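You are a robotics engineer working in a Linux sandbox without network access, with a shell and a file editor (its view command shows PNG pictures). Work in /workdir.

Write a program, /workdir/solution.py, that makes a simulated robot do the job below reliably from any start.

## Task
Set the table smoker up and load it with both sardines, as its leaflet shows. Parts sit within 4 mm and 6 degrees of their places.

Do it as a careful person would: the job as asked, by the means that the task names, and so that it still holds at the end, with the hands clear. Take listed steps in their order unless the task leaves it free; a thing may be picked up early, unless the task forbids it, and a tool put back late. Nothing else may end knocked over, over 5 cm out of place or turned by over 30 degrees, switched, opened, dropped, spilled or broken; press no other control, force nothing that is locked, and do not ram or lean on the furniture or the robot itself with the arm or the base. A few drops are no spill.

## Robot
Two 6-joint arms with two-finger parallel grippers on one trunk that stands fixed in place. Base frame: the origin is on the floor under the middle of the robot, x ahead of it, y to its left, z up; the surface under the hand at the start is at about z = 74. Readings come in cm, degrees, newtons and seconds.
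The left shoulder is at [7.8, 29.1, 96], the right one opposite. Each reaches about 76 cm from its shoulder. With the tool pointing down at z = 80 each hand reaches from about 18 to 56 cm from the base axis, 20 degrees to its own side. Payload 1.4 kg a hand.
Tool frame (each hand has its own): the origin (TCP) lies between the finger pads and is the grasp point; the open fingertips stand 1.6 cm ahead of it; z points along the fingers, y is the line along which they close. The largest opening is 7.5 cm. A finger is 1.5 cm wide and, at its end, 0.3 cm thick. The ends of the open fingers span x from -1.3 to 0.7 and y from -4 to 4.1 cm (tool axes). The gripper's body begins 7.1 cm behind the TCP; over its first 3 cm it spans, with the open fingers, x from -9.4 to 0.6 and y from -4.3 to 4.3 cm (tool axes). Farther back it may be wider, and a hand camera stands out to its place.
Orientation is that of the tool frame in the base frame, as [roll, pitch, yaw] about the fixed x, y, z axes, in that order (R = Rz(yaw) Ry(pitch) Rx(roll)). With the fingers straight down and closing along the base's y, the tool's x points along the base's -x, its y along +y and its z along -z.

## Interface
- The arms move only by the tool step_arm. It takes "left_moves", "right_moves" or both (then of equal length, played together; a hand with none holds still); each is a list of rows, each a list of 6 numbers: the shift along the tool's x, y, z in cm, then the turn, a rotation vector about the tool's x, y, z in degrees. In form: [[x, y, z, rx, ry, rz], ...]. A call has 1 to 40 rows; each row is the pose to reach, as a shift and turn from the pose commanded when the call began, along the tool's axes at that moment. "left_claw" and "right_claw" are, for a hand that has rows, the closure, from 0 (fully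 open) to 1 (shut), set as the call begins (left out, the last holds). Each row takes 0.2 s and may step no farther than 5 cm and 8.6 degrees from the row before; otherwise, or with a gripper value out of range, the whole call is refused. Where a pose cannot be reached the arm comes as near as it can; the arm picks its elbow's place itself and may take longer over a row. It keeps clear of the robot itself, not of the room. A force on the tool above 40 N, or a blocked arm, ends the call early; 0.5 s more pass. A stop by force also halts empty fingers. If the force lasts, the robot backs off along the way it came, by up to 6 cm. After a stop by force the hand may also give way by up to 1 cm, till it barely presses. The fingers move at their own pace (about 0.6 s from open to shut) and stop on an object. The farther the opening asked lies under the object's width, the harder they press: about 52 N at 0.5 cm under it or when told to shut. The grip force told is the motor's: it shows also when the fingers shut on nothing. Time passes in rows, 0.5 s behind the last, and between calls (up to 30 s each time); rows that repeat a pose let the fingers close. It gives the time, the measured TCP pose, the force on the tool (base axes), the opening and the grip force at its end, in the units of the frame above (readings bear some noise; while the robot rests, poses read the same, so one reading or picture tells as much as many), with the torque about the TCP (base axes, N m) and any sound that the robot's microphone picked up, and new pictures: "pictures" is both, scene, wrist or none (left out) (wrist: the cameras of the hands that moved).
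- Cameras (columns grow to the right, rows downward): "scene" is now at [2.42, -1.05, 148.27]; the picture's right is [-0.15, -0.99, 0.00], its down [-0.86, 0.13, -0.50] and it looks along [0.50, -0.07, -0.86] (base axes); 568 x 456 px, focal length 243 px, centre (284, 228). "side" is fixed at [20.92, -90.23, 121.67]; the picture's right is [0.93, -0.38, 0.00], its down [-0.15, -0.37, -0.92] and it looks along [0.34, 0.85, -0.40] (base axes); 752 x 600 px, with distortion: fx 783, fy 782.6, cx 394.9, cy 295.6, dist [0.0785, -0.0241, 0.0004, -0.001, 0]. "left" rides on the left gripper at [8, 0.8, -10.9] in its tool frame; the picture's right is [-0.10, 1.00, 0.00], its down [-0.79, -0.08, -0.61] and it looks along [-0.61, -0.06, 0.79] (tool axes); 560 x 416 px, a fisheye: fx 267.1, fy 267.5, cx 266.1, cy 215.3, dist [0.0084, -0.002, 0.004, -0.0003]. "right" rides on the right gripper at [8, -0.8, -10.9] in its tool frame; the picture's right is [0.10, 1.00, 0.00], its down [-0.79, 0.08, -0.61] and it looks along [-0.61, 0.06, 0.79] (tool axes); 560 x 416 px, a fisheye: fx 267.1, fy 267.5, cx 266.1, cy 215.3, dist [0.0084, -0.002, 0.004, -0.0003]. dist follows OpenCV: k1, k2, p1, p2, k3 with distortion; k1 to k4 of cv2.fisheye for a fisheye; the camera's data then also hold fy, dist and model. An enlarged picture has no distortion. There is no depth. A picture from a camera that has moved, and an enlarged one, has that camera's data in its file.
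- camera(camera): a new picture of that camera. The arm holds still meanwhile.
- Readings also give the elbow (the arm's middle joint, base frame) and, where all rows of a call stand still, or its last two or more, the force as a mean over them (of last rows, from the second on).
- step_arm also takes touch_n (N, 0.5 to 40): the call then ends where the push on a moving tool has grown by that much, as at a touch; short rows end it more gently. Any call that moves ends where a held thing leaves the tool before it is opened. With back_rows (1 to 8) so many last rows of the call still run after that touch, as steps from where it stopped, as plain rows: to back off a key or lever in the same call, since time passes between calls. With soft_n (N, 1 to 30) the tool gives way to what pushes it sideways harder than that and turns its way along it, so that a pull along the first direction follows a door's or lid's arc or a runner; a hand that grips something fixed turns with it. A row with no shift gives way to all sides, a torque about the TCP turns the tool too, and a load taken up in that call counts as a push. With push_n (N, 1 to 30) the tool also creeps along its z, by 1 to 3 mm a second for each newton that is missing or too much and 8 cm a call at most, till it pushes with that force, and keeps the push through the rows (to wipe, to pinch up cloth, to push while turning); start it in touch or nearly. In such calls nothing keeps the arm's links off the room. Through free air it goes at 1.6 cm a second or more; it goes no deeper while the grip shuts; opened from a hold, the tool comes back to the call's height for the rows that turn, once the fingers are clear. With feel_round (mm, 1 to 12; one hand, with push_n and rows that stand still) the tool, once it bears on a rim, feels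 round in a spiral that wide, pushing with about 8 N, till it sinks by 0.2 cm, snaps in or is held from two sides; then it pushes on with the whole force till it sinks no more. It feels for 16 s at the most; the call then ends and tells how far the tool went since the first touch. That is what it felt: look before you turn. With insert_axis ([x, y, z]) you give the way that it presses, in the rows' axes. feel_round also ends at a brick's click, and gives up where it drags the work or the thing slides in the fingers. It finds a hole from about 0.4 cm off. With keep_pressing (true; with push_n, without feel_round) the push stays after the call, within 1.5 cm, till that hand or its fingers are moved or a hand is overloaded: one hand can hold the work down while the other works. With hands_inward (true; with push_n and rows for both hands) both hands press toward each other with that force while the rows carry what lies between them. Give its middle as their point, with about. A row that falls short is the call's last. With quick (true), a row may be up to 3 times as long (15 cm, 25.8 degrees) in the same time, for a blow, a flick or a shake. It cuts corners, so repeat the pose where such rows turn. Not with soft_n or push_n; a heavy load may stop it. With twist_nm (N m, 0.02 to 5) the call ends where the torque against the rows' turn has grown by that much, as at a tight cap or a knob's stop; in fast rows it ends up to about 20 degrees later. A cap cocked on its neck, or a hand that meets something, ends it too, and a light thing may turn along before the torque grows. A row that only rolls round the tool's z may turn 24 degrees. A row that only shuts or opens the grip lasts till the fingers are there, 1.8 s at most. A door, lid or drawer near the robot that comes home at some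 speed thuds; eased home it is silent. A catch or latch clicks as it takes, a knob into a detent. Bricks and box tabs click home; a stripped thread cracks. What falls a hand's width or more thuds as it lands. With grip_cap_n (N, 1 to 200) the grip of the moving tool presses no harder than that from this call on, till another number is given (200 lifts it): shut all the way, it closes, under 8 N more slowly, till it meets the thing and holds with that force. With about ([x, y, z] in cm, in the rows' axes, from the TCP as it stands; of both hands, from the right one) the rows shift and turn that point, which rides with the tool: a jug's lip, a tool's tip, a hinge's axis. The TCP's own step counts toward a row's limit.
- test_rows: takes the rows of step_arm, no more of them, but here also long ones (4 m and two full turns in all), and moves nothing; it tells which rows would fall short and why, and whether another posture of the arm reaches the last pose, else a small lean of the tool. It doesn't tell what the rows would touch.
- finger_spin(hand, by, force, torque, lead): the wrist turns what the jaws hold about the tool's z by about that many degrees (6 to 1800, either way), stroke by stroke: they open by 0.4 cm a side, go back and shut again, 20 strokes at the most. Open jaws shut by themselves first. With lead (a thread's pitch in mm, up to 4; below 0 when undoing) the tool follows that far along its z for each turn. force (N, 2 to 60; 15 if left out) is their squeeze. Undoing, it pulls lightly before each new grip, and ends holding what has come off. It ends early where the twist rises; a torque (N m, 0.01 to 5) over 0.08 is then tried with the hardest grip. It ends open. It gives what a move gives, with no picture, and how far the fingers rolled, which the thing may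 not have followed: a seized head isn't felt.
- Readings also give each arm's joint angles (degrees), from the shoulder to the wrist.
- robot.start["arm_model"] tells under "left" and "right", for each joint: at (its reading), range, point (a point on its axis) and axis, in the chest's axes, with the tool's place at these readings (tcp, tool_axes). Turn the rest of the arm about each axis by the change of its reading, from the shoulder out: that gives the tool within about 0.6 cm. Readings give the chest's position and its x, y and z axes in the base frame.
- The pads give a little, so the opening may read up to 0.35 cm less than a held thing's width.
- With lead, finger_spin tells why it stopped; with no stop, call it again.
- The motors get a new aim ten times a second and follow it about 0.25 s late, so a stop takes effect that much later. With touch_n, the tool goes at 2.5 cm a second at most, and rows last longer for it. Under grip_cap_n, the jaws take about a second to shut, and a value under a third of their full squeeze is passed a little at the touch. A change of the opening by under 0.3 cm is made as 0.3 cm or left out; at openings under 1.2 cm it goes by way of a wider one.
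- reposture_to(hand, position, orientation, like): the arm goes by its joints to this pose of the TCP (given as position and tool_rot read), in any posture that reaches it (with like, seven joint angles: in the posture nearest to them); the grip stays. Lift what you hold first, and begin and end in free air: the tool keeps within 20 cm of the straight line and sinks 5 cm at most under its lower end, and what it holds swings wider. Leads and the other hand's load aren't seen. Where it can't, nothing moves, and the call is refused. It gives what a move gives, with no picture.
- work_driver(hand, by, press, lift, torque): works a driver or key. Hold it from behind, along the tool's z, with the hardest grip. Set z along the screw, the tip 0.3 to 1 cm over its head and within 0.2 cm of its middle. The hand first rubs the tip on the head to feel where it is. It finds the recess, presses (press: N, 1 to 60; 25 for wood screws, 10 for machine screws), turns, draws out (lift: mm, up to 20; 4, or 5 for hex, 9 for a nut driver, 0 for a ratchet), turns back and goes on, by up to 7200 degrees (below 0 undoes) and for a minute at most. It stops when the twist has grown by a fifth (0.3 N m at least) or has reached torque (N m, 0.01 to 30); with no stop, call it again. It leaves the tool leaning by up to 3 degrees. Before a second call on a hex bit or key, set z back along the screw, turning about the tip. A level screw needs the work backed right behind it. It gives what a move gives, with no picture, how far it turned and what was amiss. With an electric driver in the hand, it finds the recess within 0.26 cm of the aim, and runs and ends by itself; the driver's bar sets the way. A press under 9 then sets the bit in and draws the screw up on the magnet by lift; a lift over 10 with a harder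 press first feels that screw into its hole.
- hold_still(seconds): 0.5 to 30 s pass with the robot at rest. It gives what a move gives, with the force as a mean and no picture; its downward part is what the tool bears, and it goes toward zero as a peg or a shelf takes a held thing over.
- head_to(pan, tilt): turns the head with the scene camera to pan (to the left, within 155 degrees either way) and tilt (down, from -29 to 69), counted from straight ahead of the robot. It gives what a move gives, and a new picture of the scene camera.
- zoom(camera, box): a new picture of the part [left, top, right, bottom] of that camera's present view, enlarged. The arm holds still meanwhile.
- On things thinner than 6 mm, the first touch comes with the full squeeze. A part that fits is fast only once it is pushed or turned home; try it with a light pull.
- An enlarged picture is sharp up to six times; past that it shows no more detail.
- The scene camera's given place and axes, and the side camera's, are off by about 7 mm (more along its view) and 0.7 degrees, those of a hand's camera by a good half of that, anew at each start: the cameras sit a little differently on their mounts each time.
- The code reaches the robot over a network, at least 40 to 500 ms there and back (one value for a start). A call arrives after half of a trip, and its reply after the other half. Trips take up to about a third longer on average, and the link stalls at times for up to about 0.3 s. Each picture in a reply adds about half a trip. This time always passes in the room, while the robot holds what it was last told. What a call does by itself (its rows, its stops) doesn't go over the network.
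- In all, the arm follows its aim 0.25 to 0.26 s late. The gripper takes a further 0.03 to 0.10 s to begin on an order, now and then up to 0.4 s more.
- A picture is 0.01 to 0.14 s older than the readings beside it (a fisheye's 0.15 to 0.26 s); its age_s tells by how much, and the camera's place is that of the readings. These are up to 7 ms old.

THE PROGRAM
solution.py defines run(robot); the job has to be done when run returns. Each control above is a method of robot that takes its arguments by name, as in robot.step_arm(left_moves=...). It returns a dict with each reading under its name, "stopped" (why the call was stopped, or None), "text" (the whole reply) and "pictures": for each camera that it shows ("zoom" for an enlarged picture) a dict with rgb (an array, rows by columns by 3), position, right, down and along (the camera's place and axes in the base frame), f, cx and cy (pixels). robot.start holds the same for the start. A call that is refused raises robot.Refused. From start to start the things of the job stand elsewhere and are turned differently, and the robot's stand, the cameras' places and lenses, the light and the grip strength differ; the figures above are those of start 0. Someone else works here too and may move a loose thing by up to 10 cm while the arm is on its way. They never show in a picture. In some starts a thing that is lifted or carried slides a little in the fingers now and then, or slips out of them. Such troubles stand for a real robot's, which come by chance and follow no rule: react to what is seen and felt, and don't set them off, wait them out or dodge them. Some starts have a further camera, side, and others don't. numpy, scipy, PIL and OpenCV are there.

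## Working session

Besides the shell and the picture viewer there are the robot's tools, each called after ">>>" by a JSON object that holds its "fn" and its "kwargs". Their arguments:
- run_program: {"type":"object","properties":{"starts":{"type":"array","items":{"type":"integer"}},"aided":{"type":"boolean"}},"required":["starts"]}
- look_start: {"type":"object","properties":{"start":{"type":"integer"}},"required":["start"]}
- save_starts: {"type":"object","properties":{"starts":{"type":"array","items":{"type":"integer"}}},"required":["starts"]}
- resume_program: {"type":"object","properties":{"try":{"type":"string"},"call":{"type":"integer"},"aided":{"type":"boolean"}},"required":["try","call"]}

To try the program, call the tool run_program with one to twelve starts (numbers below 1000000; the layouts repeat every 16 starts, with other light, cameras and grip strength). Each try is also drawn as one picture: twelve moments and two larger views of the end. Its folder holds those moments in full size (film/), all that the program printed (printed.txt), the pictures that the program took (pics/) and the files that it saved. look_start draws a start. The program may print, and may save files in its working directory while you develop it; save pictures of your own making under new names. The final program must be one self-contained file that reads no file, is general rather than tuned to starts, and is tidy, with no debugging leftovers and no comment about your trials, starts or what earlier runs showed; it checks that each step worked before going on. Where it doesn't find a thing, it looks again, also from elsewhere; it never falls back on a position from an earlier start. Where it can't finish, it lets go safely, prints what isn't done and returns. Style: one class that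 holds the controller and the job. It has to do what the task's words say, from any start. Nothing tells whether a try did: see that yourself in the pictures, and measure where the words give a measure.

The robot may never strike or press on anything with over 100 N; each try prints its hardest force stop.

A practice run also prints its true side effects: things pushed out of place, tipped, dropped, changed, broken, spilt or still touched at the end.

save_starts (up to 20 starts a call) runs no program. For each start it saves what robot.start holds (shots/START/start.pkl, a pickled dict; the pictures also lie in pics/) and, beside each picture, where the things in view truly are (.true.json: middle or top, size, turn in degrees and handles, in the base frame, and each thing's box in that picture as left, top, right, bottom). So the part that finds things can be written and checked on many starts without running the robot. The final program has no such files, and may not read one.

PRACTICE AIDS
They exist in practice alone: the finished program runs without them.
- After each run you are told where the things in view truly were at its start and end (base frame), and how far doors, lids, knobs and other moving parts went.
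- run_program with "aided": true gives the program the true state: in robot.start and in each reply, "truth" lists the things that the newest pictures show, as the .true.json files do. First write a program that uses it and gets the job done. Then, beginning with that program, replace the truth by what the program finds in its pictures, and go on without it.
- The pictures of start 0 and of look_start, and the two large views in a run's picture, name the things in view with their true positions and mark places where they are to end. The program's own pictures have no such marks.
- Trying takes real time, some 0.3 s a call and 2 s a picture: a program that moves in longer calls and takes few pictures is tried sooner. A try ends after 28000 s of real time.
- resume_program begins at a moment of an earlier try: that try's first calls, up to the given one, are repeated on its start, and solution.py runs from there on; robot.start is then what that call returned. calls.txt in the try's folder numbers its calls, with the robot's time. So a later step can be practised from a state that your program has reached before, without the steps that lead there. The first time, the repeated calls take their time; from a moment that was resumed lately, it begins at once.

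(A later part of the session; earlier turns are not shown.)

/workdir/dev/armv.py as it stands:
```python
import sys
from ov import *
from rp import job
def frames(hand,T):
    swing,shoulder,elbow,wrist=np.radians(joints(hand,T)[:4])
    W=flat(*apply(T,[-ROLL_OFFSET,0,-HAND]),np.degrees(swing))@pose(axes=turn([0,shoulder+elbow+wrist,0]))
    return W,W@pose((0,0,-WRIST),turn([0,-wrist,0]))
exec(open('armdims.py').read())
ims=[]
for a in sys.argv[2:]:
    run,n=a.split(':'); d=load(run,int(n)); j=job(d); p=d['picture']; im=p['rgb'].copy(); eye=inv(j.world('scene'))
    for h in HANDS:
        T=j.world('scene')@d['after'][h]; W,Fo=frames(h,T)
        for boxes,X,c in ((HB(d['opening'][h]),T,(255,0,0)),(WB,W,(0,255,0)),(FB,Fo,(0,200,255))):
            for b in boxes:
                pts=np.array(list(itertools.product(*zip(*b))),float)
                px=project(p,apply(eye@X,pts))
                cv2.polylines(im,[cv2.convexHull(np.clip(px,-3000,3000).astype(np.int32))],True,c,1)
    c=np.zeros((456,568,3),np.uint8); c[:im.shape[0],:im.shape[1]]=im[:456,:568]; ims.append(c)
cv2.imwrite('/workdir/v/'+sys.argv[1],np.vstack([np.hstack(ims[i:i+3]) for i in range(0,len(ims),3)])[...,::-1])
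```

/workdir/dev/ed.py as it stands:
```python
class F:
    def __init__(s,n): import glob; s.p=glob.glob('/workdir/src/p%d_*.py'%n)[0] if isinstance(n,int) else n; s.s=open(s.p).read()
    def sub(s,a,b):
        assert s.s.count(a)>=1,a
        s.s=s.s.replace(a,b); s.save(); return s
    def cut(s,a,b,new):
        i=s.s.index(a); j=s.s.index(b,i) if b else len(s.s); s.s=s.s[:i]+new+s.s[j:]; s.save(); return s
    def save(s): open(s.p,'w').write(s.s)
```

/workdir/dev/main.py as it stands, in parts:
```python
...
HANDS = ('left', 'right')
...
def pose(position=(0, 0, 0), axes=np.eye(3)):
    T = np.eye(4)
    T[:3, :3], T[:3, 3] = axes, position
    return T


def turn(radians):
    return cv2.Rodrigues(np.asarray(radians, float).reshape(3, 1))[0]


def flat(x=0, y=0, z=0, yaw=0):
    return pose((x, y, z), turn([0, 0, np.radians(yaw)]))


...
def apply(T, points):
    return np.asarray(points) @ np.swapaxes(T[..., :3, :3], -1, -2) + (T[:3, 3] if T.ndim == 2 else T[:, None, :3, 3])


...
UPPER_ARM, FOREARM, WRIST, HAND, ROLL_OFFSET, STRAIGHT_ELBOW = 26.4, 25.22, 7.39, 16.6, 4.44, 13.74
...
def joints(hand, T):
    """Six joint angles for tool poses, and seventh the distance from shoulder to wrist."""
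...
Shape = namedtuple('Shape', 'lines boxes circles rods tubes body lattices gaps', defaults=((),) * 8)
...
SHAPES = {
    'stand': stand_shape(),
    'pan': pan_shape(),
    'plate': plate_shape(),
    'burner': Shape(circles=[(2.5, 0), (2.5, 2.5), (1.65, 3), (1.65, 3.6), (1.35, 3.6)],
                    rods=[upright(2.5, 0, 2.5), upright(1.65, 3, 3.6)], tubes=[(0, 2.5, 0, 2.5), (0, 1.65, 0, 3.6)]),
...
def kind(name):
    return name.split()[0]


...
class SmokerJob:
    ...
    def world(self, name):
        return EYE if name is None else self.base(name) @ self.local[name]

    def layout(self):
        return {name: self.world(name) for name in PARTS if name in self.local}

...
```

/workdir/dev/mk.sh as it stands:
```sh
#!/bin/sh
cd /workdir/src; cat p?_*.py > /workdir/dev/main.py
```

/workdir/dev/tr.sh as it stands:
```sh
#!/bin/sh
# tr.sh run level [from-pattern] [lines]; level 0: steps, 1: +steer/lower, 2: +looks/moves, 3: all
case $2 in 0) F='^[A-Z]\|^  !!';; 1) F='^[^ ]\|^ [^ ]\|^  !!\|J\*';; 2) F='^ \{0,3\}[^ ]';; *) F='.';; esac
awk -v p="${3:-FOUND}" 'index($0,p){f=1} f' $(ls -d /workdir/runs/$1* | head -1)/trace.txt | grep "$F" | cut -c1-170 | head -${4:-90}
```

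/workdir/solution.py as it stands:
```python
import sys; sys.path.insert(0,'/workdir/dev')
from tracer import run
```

View /workdir/v/a.png

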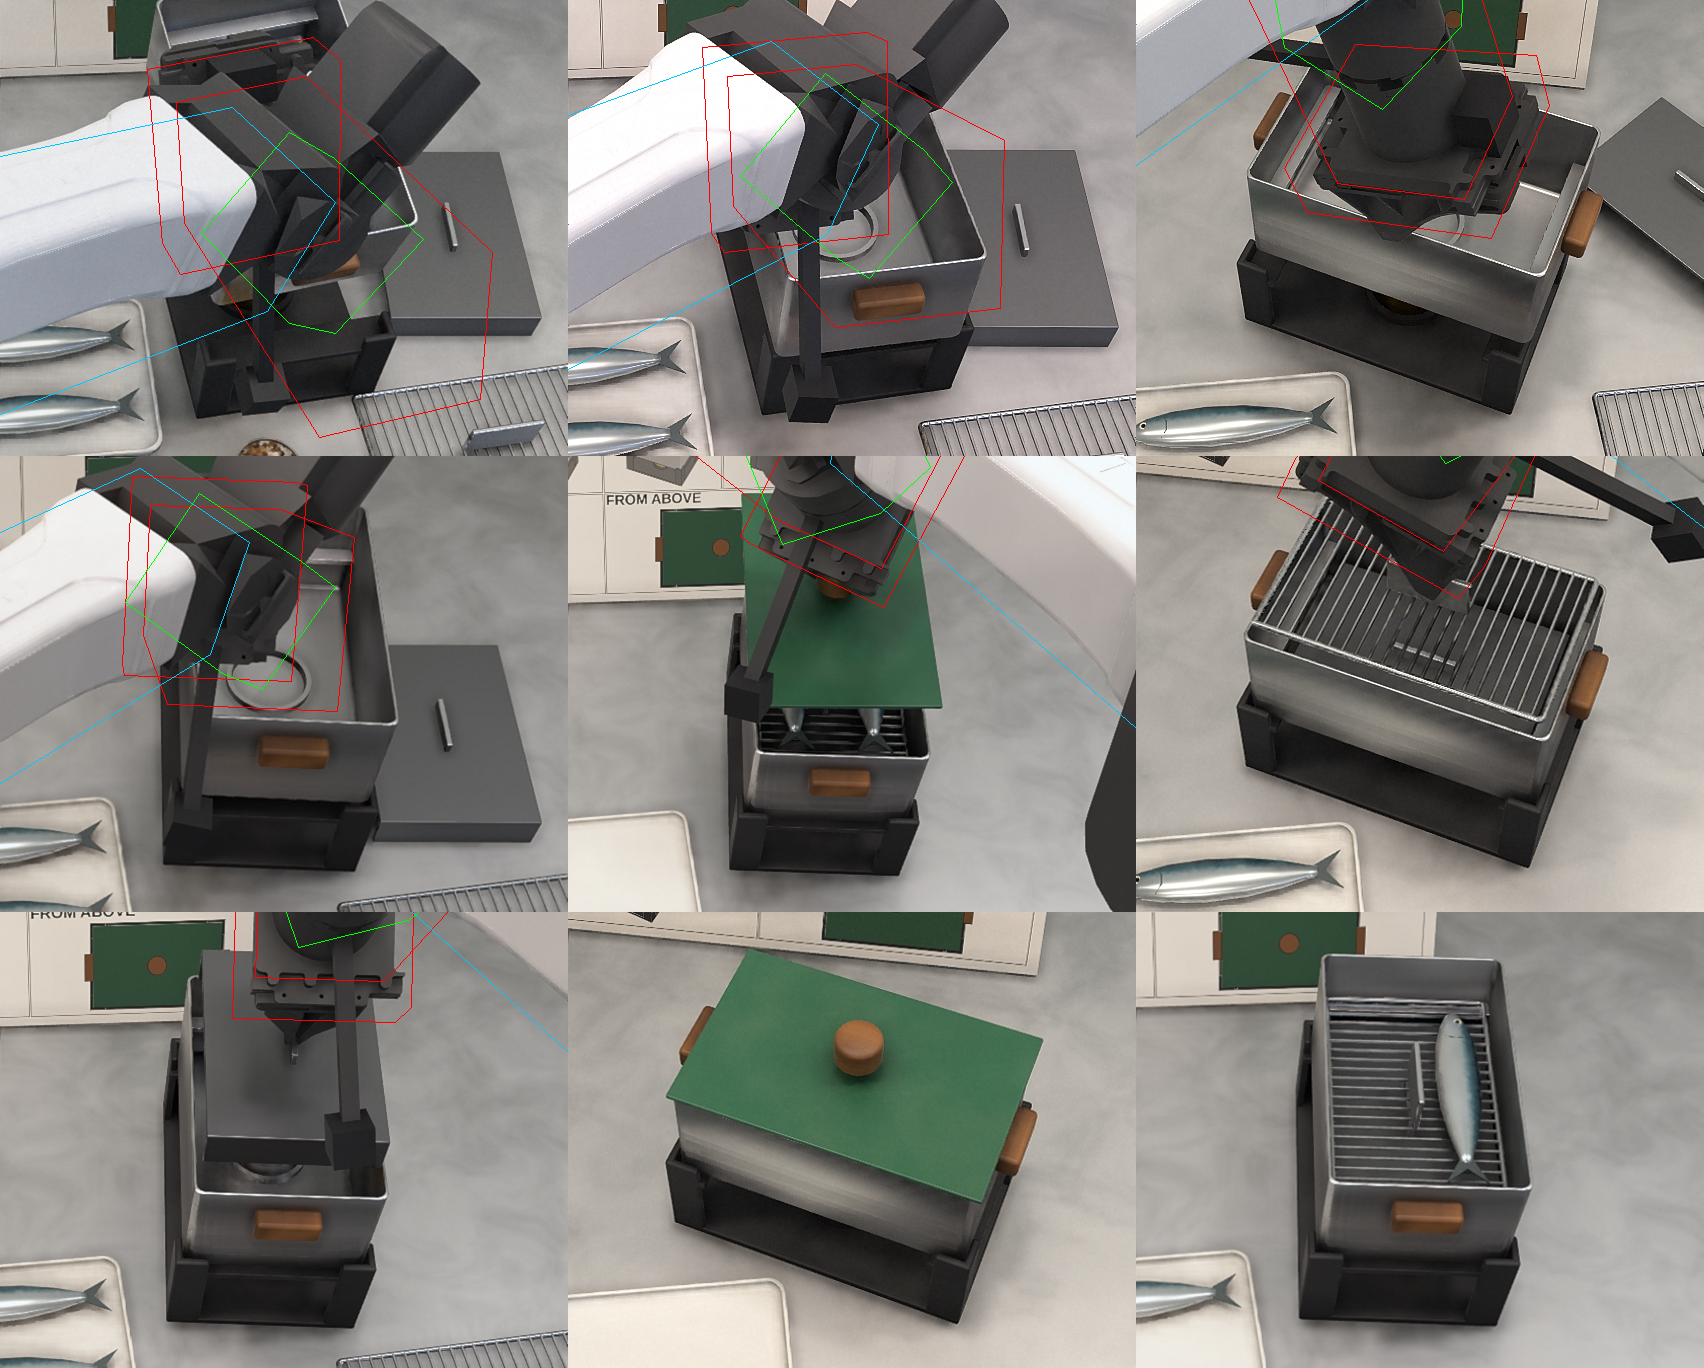

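```bash
cd /workdir/dev; cat > armdims.py <<'E'
HB=lambda o: [((-8.6,-4.2,-9),(0,4.2,-6)),((-7.3,-2.9,-17),(-1.5,2.9,-7)),((0,-1,-13),(9.5,1,-10.5))]
WB=[((-10,-2.8,-2.8),(0,2.8,2.8)),((-7,-2.5,-7),(-2,2.5,0))]
FB=[((-3,-3,-25),(2.5,3,2.5))]
E
OMP_NUM_THREADS=1 python armv.py a.png 021_start91:93 021_start59:88 021_start38:61 021_start75:102 021_start75:318 021_start38:155
```

```text
(no output)
```

View /workdir/v/a.png

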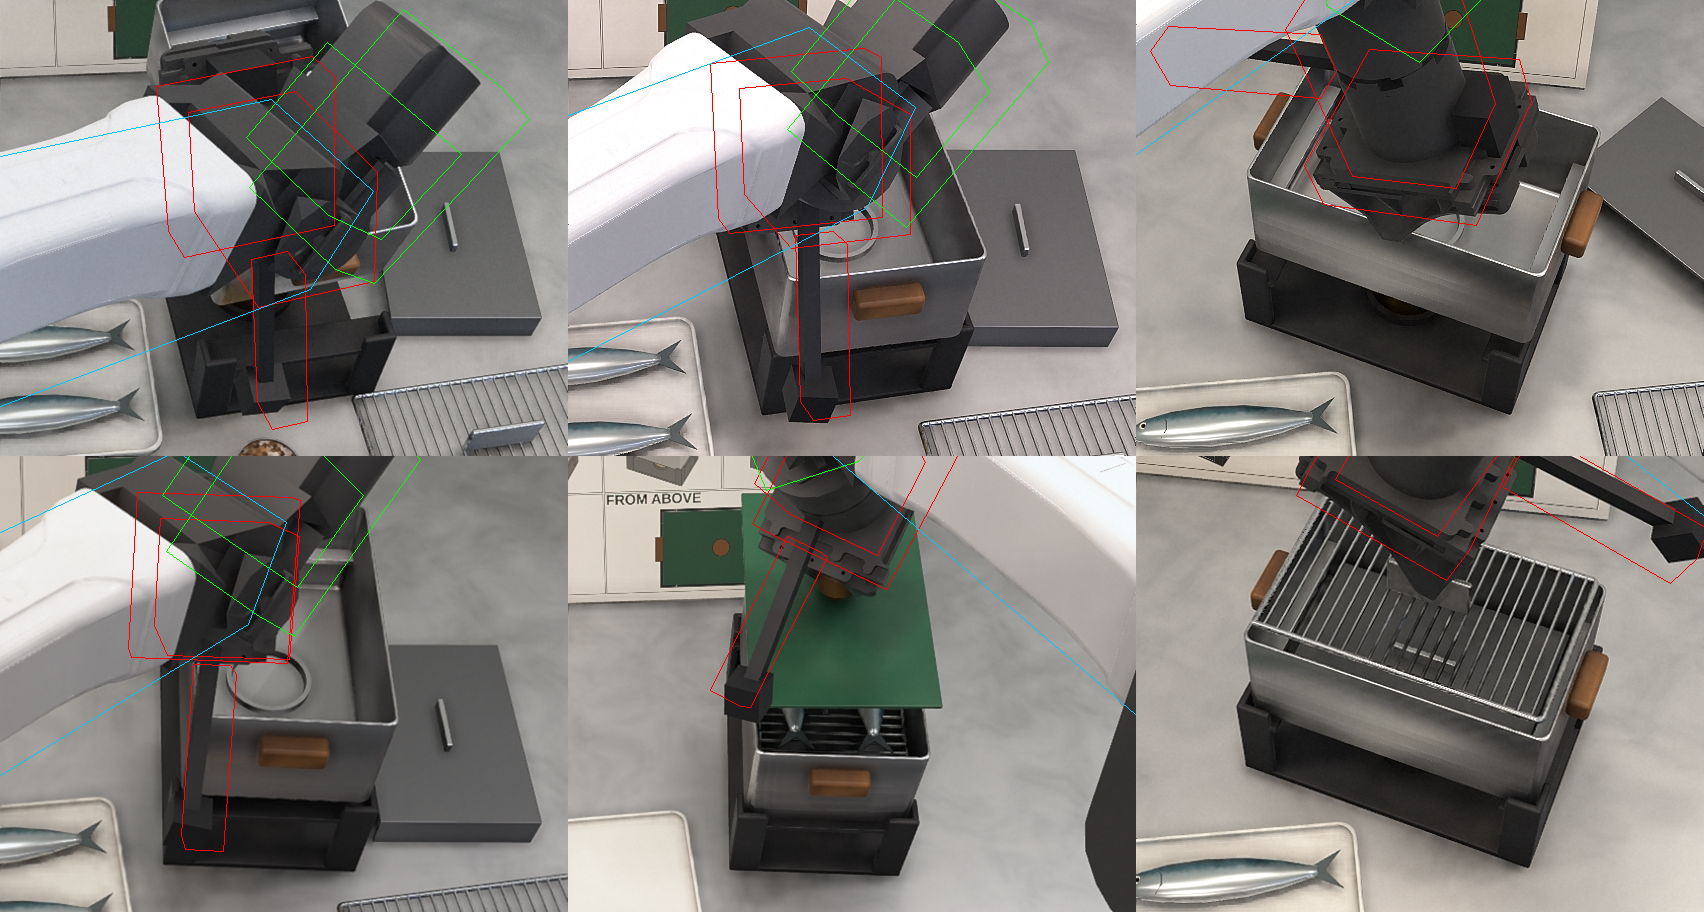

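```bash
cd /workdir; rm -rf src_bak8; cp -r src src_bak8; cd dev; grep -n "gripper_shape" ../src/*.py | cut -c1-170; cat > _e.py <<'E'
from ed import F
F(2).sub('''    """What the hand and forearm hide, in the tool frame."""''','''    """What the hand hides, in the tool frame."""''')
F(2).sub('''((-8, -3.5, -26), (-.9, 3.5, -7))])
''','''((-7.3, -2.9, -17), (-1.5, 2.9, -7))])


def arm_shapes(hand, T):
    """The camera's stalk, the wrist and the forearm of a hand at T, each with its pose."""
    swing, shoulder, elbow, wrist = joints(hand, T)[:4]
    link = flat(*apply(T, [-ROLL_OFFSET, 0, -HAND]), swing) @ pose(axes=turn(np.radians([0, shoulder + elbow + wrist, 0])))
    return [(Shape(boxes=[((0, -.5, -12.5), (9.5, .5, -11))]), T),
            (Shape(boxes=[((-9.5, -2, -3.2), (-1, 2, 1.5)), ((-7, -2, -7), (-2, 2, 0))]), link),
            (Shape(boxes=[((-3.3, -2.3, -25), (1.5, 2.3, 2))]), link @ pose((0, 0, -WRIST), turn(np.radians([0, -wrist, 0]))))]
''')
F(5).sub('''        blockers += [(SHAPES[kind(other)], eye @ T, .08) for other, T in self.layout().items() if other not in members]
''','''        blockers += [(shape, eye @ T, .5) for hand in HANDS if not camera.startswith(hand) for shape, T in arm_shapes(hand, self.world(hand))]
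        blockers += [(SHAPES[kind(other)], eye @ T, .08) for other, T in self.layout().items() if other not in members]
''')
E
python _e.py; sh mk.sh; cat replay.py; export OMP_NUM_THREADS=1; python rp.py 021_start91 87 95 | grep "'pan'\]";  python rp.py 021_start59 86 88 96 | grep "'pan'\]"; python rp.py 021_start75 318 | grep "'lid'\]\|'pan'\]"
```

```text
../src/p2_shapes.py:81:def gripper_shape(opening):
../src/p5_job.py:172:        blockers = [(gripper_shape(self.opening[hand]), eye @ self.world(hand), .15 if camera.startswith(hand) else .5) for hand in HANDS]
"""replay.py run [-v] [first last]: runs the estimator over a recorded tape"""
import sys,glob
from tracer import *
def replay(folder,verbose=False,first=0,last=9999,save=None):
    tape,cams=pickle.load(open(folder+'/tape.pkl','rb'))
    class R: start=dict(tape[0][1][0],pictures={h:dict(position=[0,0,0],right=[1,0,0],down=[0,1,0],along=[0,0,1]) for h in HANDS})
    class J(SmokerJob):
        jumps=[]; inobs=False
        def doubt(s,n,c):
            if s.inobs and np.any(c): s.jumps.append(n)
            super().doubt(n,c)
    j=J(R); errs=[]; on=first==0
    for h in HANDS: j.given[h+' camera']=cams[h]
    for op,a,x in tape[6:]:
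        if not on:
            if op=='observe' and a[1]>=first:
                for k,v in pickle.loads(pickle.load(open(folder+'/obs/%03d.pkl'%a[1],'rb'))['state']).items(): setattr(j,k,v)
                on=True
            else: continue
        j.unsure=set(x['unsure']); j.lost=set(x.get('lost',())); j.done=x.get('done',j.done)
        if x['given_scene'] is not None: j.given['scene']=x['given_scene']
        for n in set(j.local)-x['known']: del j.local[n]
        if op=='note': j.note(*a)
        elif op=='put':
            n,par,T,c,old=a
            if old is not None and n in j.local: T=j.relative(par,n)[0]@inv(old)@T
            j.put(n,par,T,c)
        elif op=='observe':
            cam,n,focus,truth=a
            if n>last: break
            p=pickle.load(open(folder+'/obs/%03d.pkl'%n,'rb'))['picture']; p['rgb']=cv2.imdecode(p['rgb'],1)
            j.jumps=[]; j.inobs=True; focus0=focus or ["stand"]; b=j.relative(cam,focus0[0])[0]; sh=j.observe(cam,p,focus); j.inobs=False
            e=rel_error(j,truth,*focus[:2]) if len(focus)>=2 and kind(focus[0]) in SEATS else None
            if e and cam=='scene': errs.append((n,focus[0],e[0]))
            if verbose or j.jumps: print('#%d'%n,cam[0],' '.join('%s%s%.0f'%(k[:3],'*' if k in focus else ' ',100*v*LEAST_SHARE[kind(k)]) for k,v in sh.items() if k in focus or v<.6),'J'*bool(j.jumps),*j.jumps,six(between(b,j.relative(cam,focus0[0])[0])),'err'+f(e[0]) if e else '')
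            if save and n in save: save[n]=dict(picture=p,after={k:inv(j.world(cam))@j.world(k) for k in j.local},opening=dict(j.opening))
        else: getattr(j,op)(*a)
    return errs
if __name__=='__main__':
    a=[x for x in sys.argv[1:] if x!='-v']; folder=sorted(glob.glob('/workdir/runs/%s*'%a[0]),key=len)[0]
    errs=replay(folder,'-v' in sys.argv,*map(int,a[1:]))
    for n in PARTS:
        E=np.array([e for _,k,e in errs if k==n])
        if len(E): print(n,len(E),'mean',f(E.mean(0)),'rms',f(np.sqrt((E**2).mean(0))),'max',f(np.abs(E).max(0)))
87 ['pan'] sd [0.16 0.69 0.76] share 0.81 score 0.70 n 195 [-1.46  0.11  0.72 -0.59  6.21  0.91]
87 ['pan'] sd [0.37 0.91 0.88] share 0.86 score 0.78 n 193 [-1.57  0.07  0.55 -1.42  6.24  1.5 ]
95 ['pan'] sd [0.06 0.07 0.14] share 0.86 score 0.80 n 243 [ 0.    0.08  0.05 -0.65 -0.04  0.19]
95 ['pan'] sd [0.33 0.59 0.46] share 0.85 score 0.79 n 242 [-0.04  0.09  0.01 -0.86  0.01  0.16]
86 ['pan'] sd [0.11 0.31 0.24] share 0.49 score 0.39 n 247 [ 0.56 -0.22 -0.03  0.68  1.98 -0.62]
86 ['pan'] sd [0.34 0.66 0.49] share 0.77 score 0.69 n 281 [ 1.78 -0.29 -0.6  -0.02 -4.7  -0.03]
88 ['pan'] sd [0.07 0.12 0.28] share 0.86 score 0.73 n 244 [ 0.3  -0.08  0.32  0.38  1.05  0.07]
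88 ['pan'] sd [0.33 0.6  0.54] share 0.84 score 0.75 n 246 [ 0.41 -0.15  0.47  0.4   1.1   0.18]
96 ['pan'] sd [0.07 0.19 0.3 ] share 0.78 score 0.70 n 209 [0.02 0.03 0.35 0.14 1.27 0.15]
96 ['pan'] sd [0.33 0.62 0.54] share 0.86 score 0.72 n 209 [ 0.24 -0.13  0.8  -0.76  1.63  0.7 ]
318 ['pan'] sd [0.05 0.05 0.05] share 0.53 score 0.49 n 320 [ 0.01  0.01 -0.01  0.07  0.03 -0.02]
318 ['pan'] sd [0.09 0.08 0.07] share 0.53 score 0.49 n 319 [ 0.02  0.01 -0.    0.09  0.   -0.06]
318 ['pan'] sd [0.28 0.24 0.16] share 0.53 score 0.49 n 319 [ 0.03  0.01 -0.    0.12 -0.04 -0.13]
318 ['lid'] sd [0.1  0.13 0.14] share 0.27 score 0.12 n 154 [ 0.28  0.02 -0.02  0.03  1.16 -0.15]
318 ['lid'] sd [0.37 0.45 0.44] share 0.42 score 0.21 n 156 [ 0.24 -0.08  0.12 -0.76  2.48  2.15]
318 ['lid'] sd [1.24 1.48 1.47] share 0.84 score 0.43 n 153 [ 0.21  1.69  0.09 -4.26  2.01  0.25]
```

```bash
cd /workdir; sh dev/tr.sh 021_start75 2 "SEAT lid" 40 | cut -c1-140; cd dev; OMP_NUM_THREADS=1 python ov.py 021_start75 a.png c3 317 318 319
```

```text
SEAT lid far [56.3 -15.2 87.3] strain 0.0
  move r 46 dq [-33.5 -19.3 3.0 30.8 -40.2 54.8] qerr [0.0 -0.5 -0.2 0.5 0.1 0.1] err [-.13 -.01 .46] F [-9 -4 -4]
   #317 r lid*84 pan*40 [-.00 -.01 .00][0.0 -0.0 0.0] 
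   #318 s rac 32 pan*51 sta*74 lidJ*83 handJ* [-1.69 -.30 -.06][-2.2 3.2 -2.2] err[-.13 .11 -.19]0.1
  move r 6 dq [-0.9 -0.2 4.7 -2.2 1.7 1.3] qerr [0.1 0.2 -0.0 -0.4 -0.4 0.1] err [.15 .01 -.07] F [9 6 -0]
   #319 r lid*89 pan*46 sta*93 [.08 .04 .34][0.2 -0.9 2.5] 
   #320 s pan*71 sta*83 lid*90 [.00 .01 .01][-0.1 -0.1 0.1] err[.03 -.01 .06]-0.6
   #321 r lid*87 pan*64 sta*88 [-.01 .00 -.01][-0.1 -0.0 -0.1] 
   #322 s pan*70 sta*81 lid*90 [.02 -.00 .01][-0.0 -0.1 0.1] err[.03 .06 -.02]-0.1
 steer lid 1 [-.09 -.04] side 0.13 z[.11 .25]
 lower lid 0.0 3 [-.06 .03] side 0.08 z[-.09 .29] F [-1 0 1]
   #323 r lid*83 pan*62 sta*90 [.00 -.00 .00][0.1 -0.0 0.0] 
   #324 s pan*75 sta*83 lid*89 [.01 .03 .03][0.1 -0.0 0.1] err[.05 .04 .00]-0.2
 relax right
  grip right 4.4 -> 4.38 0.0
  move r 12 dq [-0.0 0.1 -12.7 12.6 0.0 -0.0] qerr [0.0 0.7 0.8 1.0 -0.0 0.0] err [-.65 -.24 -1.19] F [-9 -4 -3]
   #325 r lid*94 [-.01 -.33 -.06][0.0 -0.2 -0.2] 
  move r 22 dq [-40.1 -39.4 48.6 15.5 29.7 -65.6] qerr [-0.2 -0.6 0.3 0.7 -0.0 -0.1] err [-.43 .06 .20] F [4 0 1]
   #326 s   
   #327 s   
   #328 s pan*74 sta*83 lid*98 [.01 .00 .01][-0.0 0.0 0.0] err[.02 .04 .06]-0.3
   #329 s tra*100 [-.00 .00 -.00][0.0 0.0 0.0] 
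   #330 s pan*69 sta*82 [.00 -.00 .00][0.0 0.0 -0.0] err[.03 .01 .06]0.2
   #331 s pan*71 sta*82 [.00 -.00 .00][0.0 0.0 -0.0] err[-.01 -.04 .01]-0.6
   #332 s lid*99 pan*75 sta*80 [.00 -.00 .00][-0.0 0.0 0.0] err[-.06 .06 -.04]-0.3
SEATED lid [.17 .01 .27 .33] true [-0.1 -0.0 0.1 0.0 0.0] err[-.06 .06 -.04 -.33]
TROUBLE The smoker is set up and loaded.
END
```

View /workdir/v/a.png

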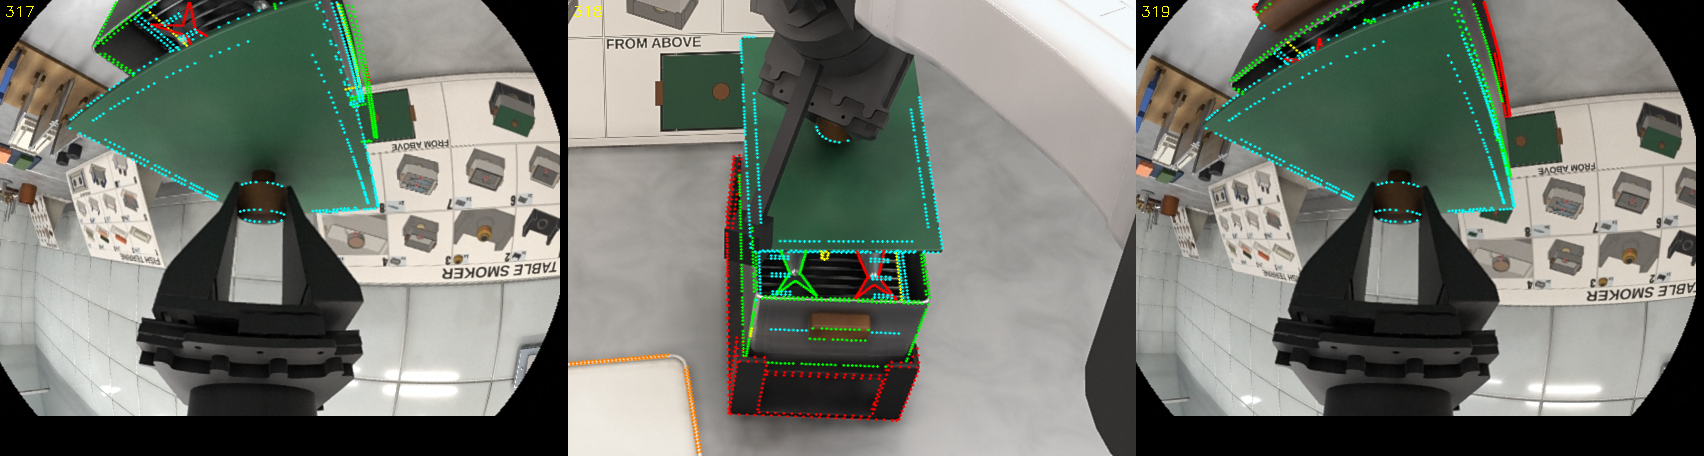

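```bash
cd /workdir; cp dev/main.py solution.py; wc solution.py
```

```text
 1700 11786 93308 solution.py
```

>>> {"fn": "run_program", "kwargs": {"starts": [107,44], "aided": false}}

```text
start 107: the program ran to its end; ended at 1761 s after 860 calls; force stops 0; side effects: none; picture: runs/024_start107/film.png
truly, at the start (base frame, cm): smoker stand middle [62.3, -0.5, 77.7], turned -87.0 degrees; spirit burner middle [46.4, -11.7, 75.8], turned -91.0 degrees; smoke pan middle [54.7, 23.9, 77.9], turned -93.0 degrees; wood chip cup middle [37.2, -12.9, 75.0], turned -75.0 degrees; drip plate middle [61.6, -24.4, 75.7], turned -89.0 degrees; wire rack middle [39.7, -28.8, 75.5], turned -82.0 degrees; sardine middle [42.1, 1.9, 75.2], turned -84.0 degrees; sardine middle [47.6, 2.4, 75.2], turned -84.0 degrees; smoker lid middle [38.5, 22.5, 75.9], turned -83.0 degrees; wall clamp middle [42.4, -48.3, 76.5], turned 0.0 degrees; end wall middle [47.2, -49.0, 78.5], turned -90.0 degrees; wall clamp middle [42.4, -58.7, 76.5], turned 0.0 degrees; end wall middle [47.2, -58.0, 78.5], turned -90.0 degrees; long wall middle [52.0, -53.5, 78.5], turned -90.0 degrees; draining rack middle [49.6, -53.5, 75.0], turned -90.0 degrees; sardine tray middle [44.8, 2.2, 74.4], turned -84.0 degrees
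truly, at the end (base frame, cm): smoker stand middle [53.6, -12.9, 77.7], turned -150.0 degrees; spirit burner middle [53.6, -12.9, 76.4], turned -102.0 degrees; smoke pan middle [53.6, -12.8, 84.1], turned -150.0 degrees; wood chip cup middle [53.6, -12.8, 81.6], turned -45.0 degrees; drip plate middle [53.5, -12.8, 82.3], turned 30.0 degrees; wire rack middle [53.7, -12.9, 85.7], turned 30.0 degrees; sardine middle [52.2, -10.4, 85.4], turned -150.0 degrees; sardine middle [55.2, -15.3, 85.4], turned -150.0 degrees; smoker lid middle [53.7, -12.8, 89.2], turned -151.0 degrees; wall clamp middle [42.4, -48.3, 76.5], turned 0.0 degrees; end wall middle [47.2, -49.0, 78.5], turned -90.0 degrees; wall clamp middle [42.4, -58.7, 76.5], turned 0.0 degrees; end wall middle [47.2, -58.0, 78.5], turned -90.0 degrees; long wall middle [52.0, -53.5, 78.5], turned -90.0 degrees; draining rack middle [49.6, -53.5, 75.0], turned -90.0 degrees; long wall middle [56.8, -53.5, 78.5], turned -90.0 degrees
the stand is not in the hand as it was
the left hand was stopped: stopped in row 19 (left hand): the arm was blocked; the commanded pose is now the measured one
the fingers shut to 4.72 cm on the stand
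the right hand was stopped: stopped in row 1 (right hand): the held thing left the tool; the commanded pose is now the measured one
The smoker is set up and loaded.

start 44: the program ran to its end; ended at 1194 s after 670 calls; force stops 0; side effects: none; picture: runs/024_start44/film.png
truly, at the start (base frame, cm): smoker stand middle [55.0, -5.6, 77.7], turned -99.0 degrees; spirit burner middle [41.8, -15.8, 75.8], turned -71.0 degrees; smoke pan middle [53.1, 23.1, 77.9], turned -73.0 degrees; wood chip cup middle [32.6, -17.0, 75.0], turned -137.0 degrees; drip plate middle [62.9, -29.6, 75.7], turned -110.0 degrees; wire rack middle [42.0, -32.1, 75.5], turned -93.0 degrees; sardine middle [34.2, 1.5, 75.2], turned -92.0 degrees; sardine middle [39.8, 1.3, 75.2], turned -92.0 degrees; smoker lid middle [33.6, 24.1, 75.9], turned -72.0 degrees; sardine tray middle [37.0, 1.4, 74.4], turned -92.0 degrees; wall clamp middle [37.4, -48.3, 76.5], turned 0.0 degrees; end wall middle [42.2, -49.0, 78.5], turned -90.0 degrees; table smoker leaflet middle [76.0, 10.7, 87.3], turned -92.0 degrees
truly, at the end (base frame, cm): smoker stand middle [49.3, -10.7, 77.7], turned -99.0 degrees; spirit burner middle [49.3, -10.7, 76.4], turned -19.0 degrees; smoke pan middle [49.4, -10.6, 84.1], turned -99.0 degrees; wood chip cup middle [49.5, -10.6, 81.6], turned -87.0 degrees; drip plate middle [49.5, -10.6, 82.3], turned -99.0 degrees; wire rack middle [49.4, -10.6, 85.7], turned -99.0 degrees; sardine middle [52.1, -11.0, 85.4], turned -99.0 degrees; sardine middle [46.7, -10.3, 85.4], turned -99.0 degrees; smoker lid middle [49.3, -10.7, 89.2], turned -99.0 degrees; wall clamp middle [37.4, -48.3, 76.5], turned 0.0 degrees; end wall middle [42.2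, -49.0, 78.5], turned -90.0 degrees; wall clamp middle [37.4, -58.7, 76.5], turned 0.0 degrees; long wall middle [47.0, -53.5, 78.5], turned -90.0 degrees; end wall middle [42.2, -58.0, 78.5], turned -90.0 degrees; draining rack middle [44.6, -53.5, 75.0], turned -90.0 degrees; long wall middle [51.8, -53.5, 78.5], turned -90.0 degrees
The smoker is set up and loaded.
```

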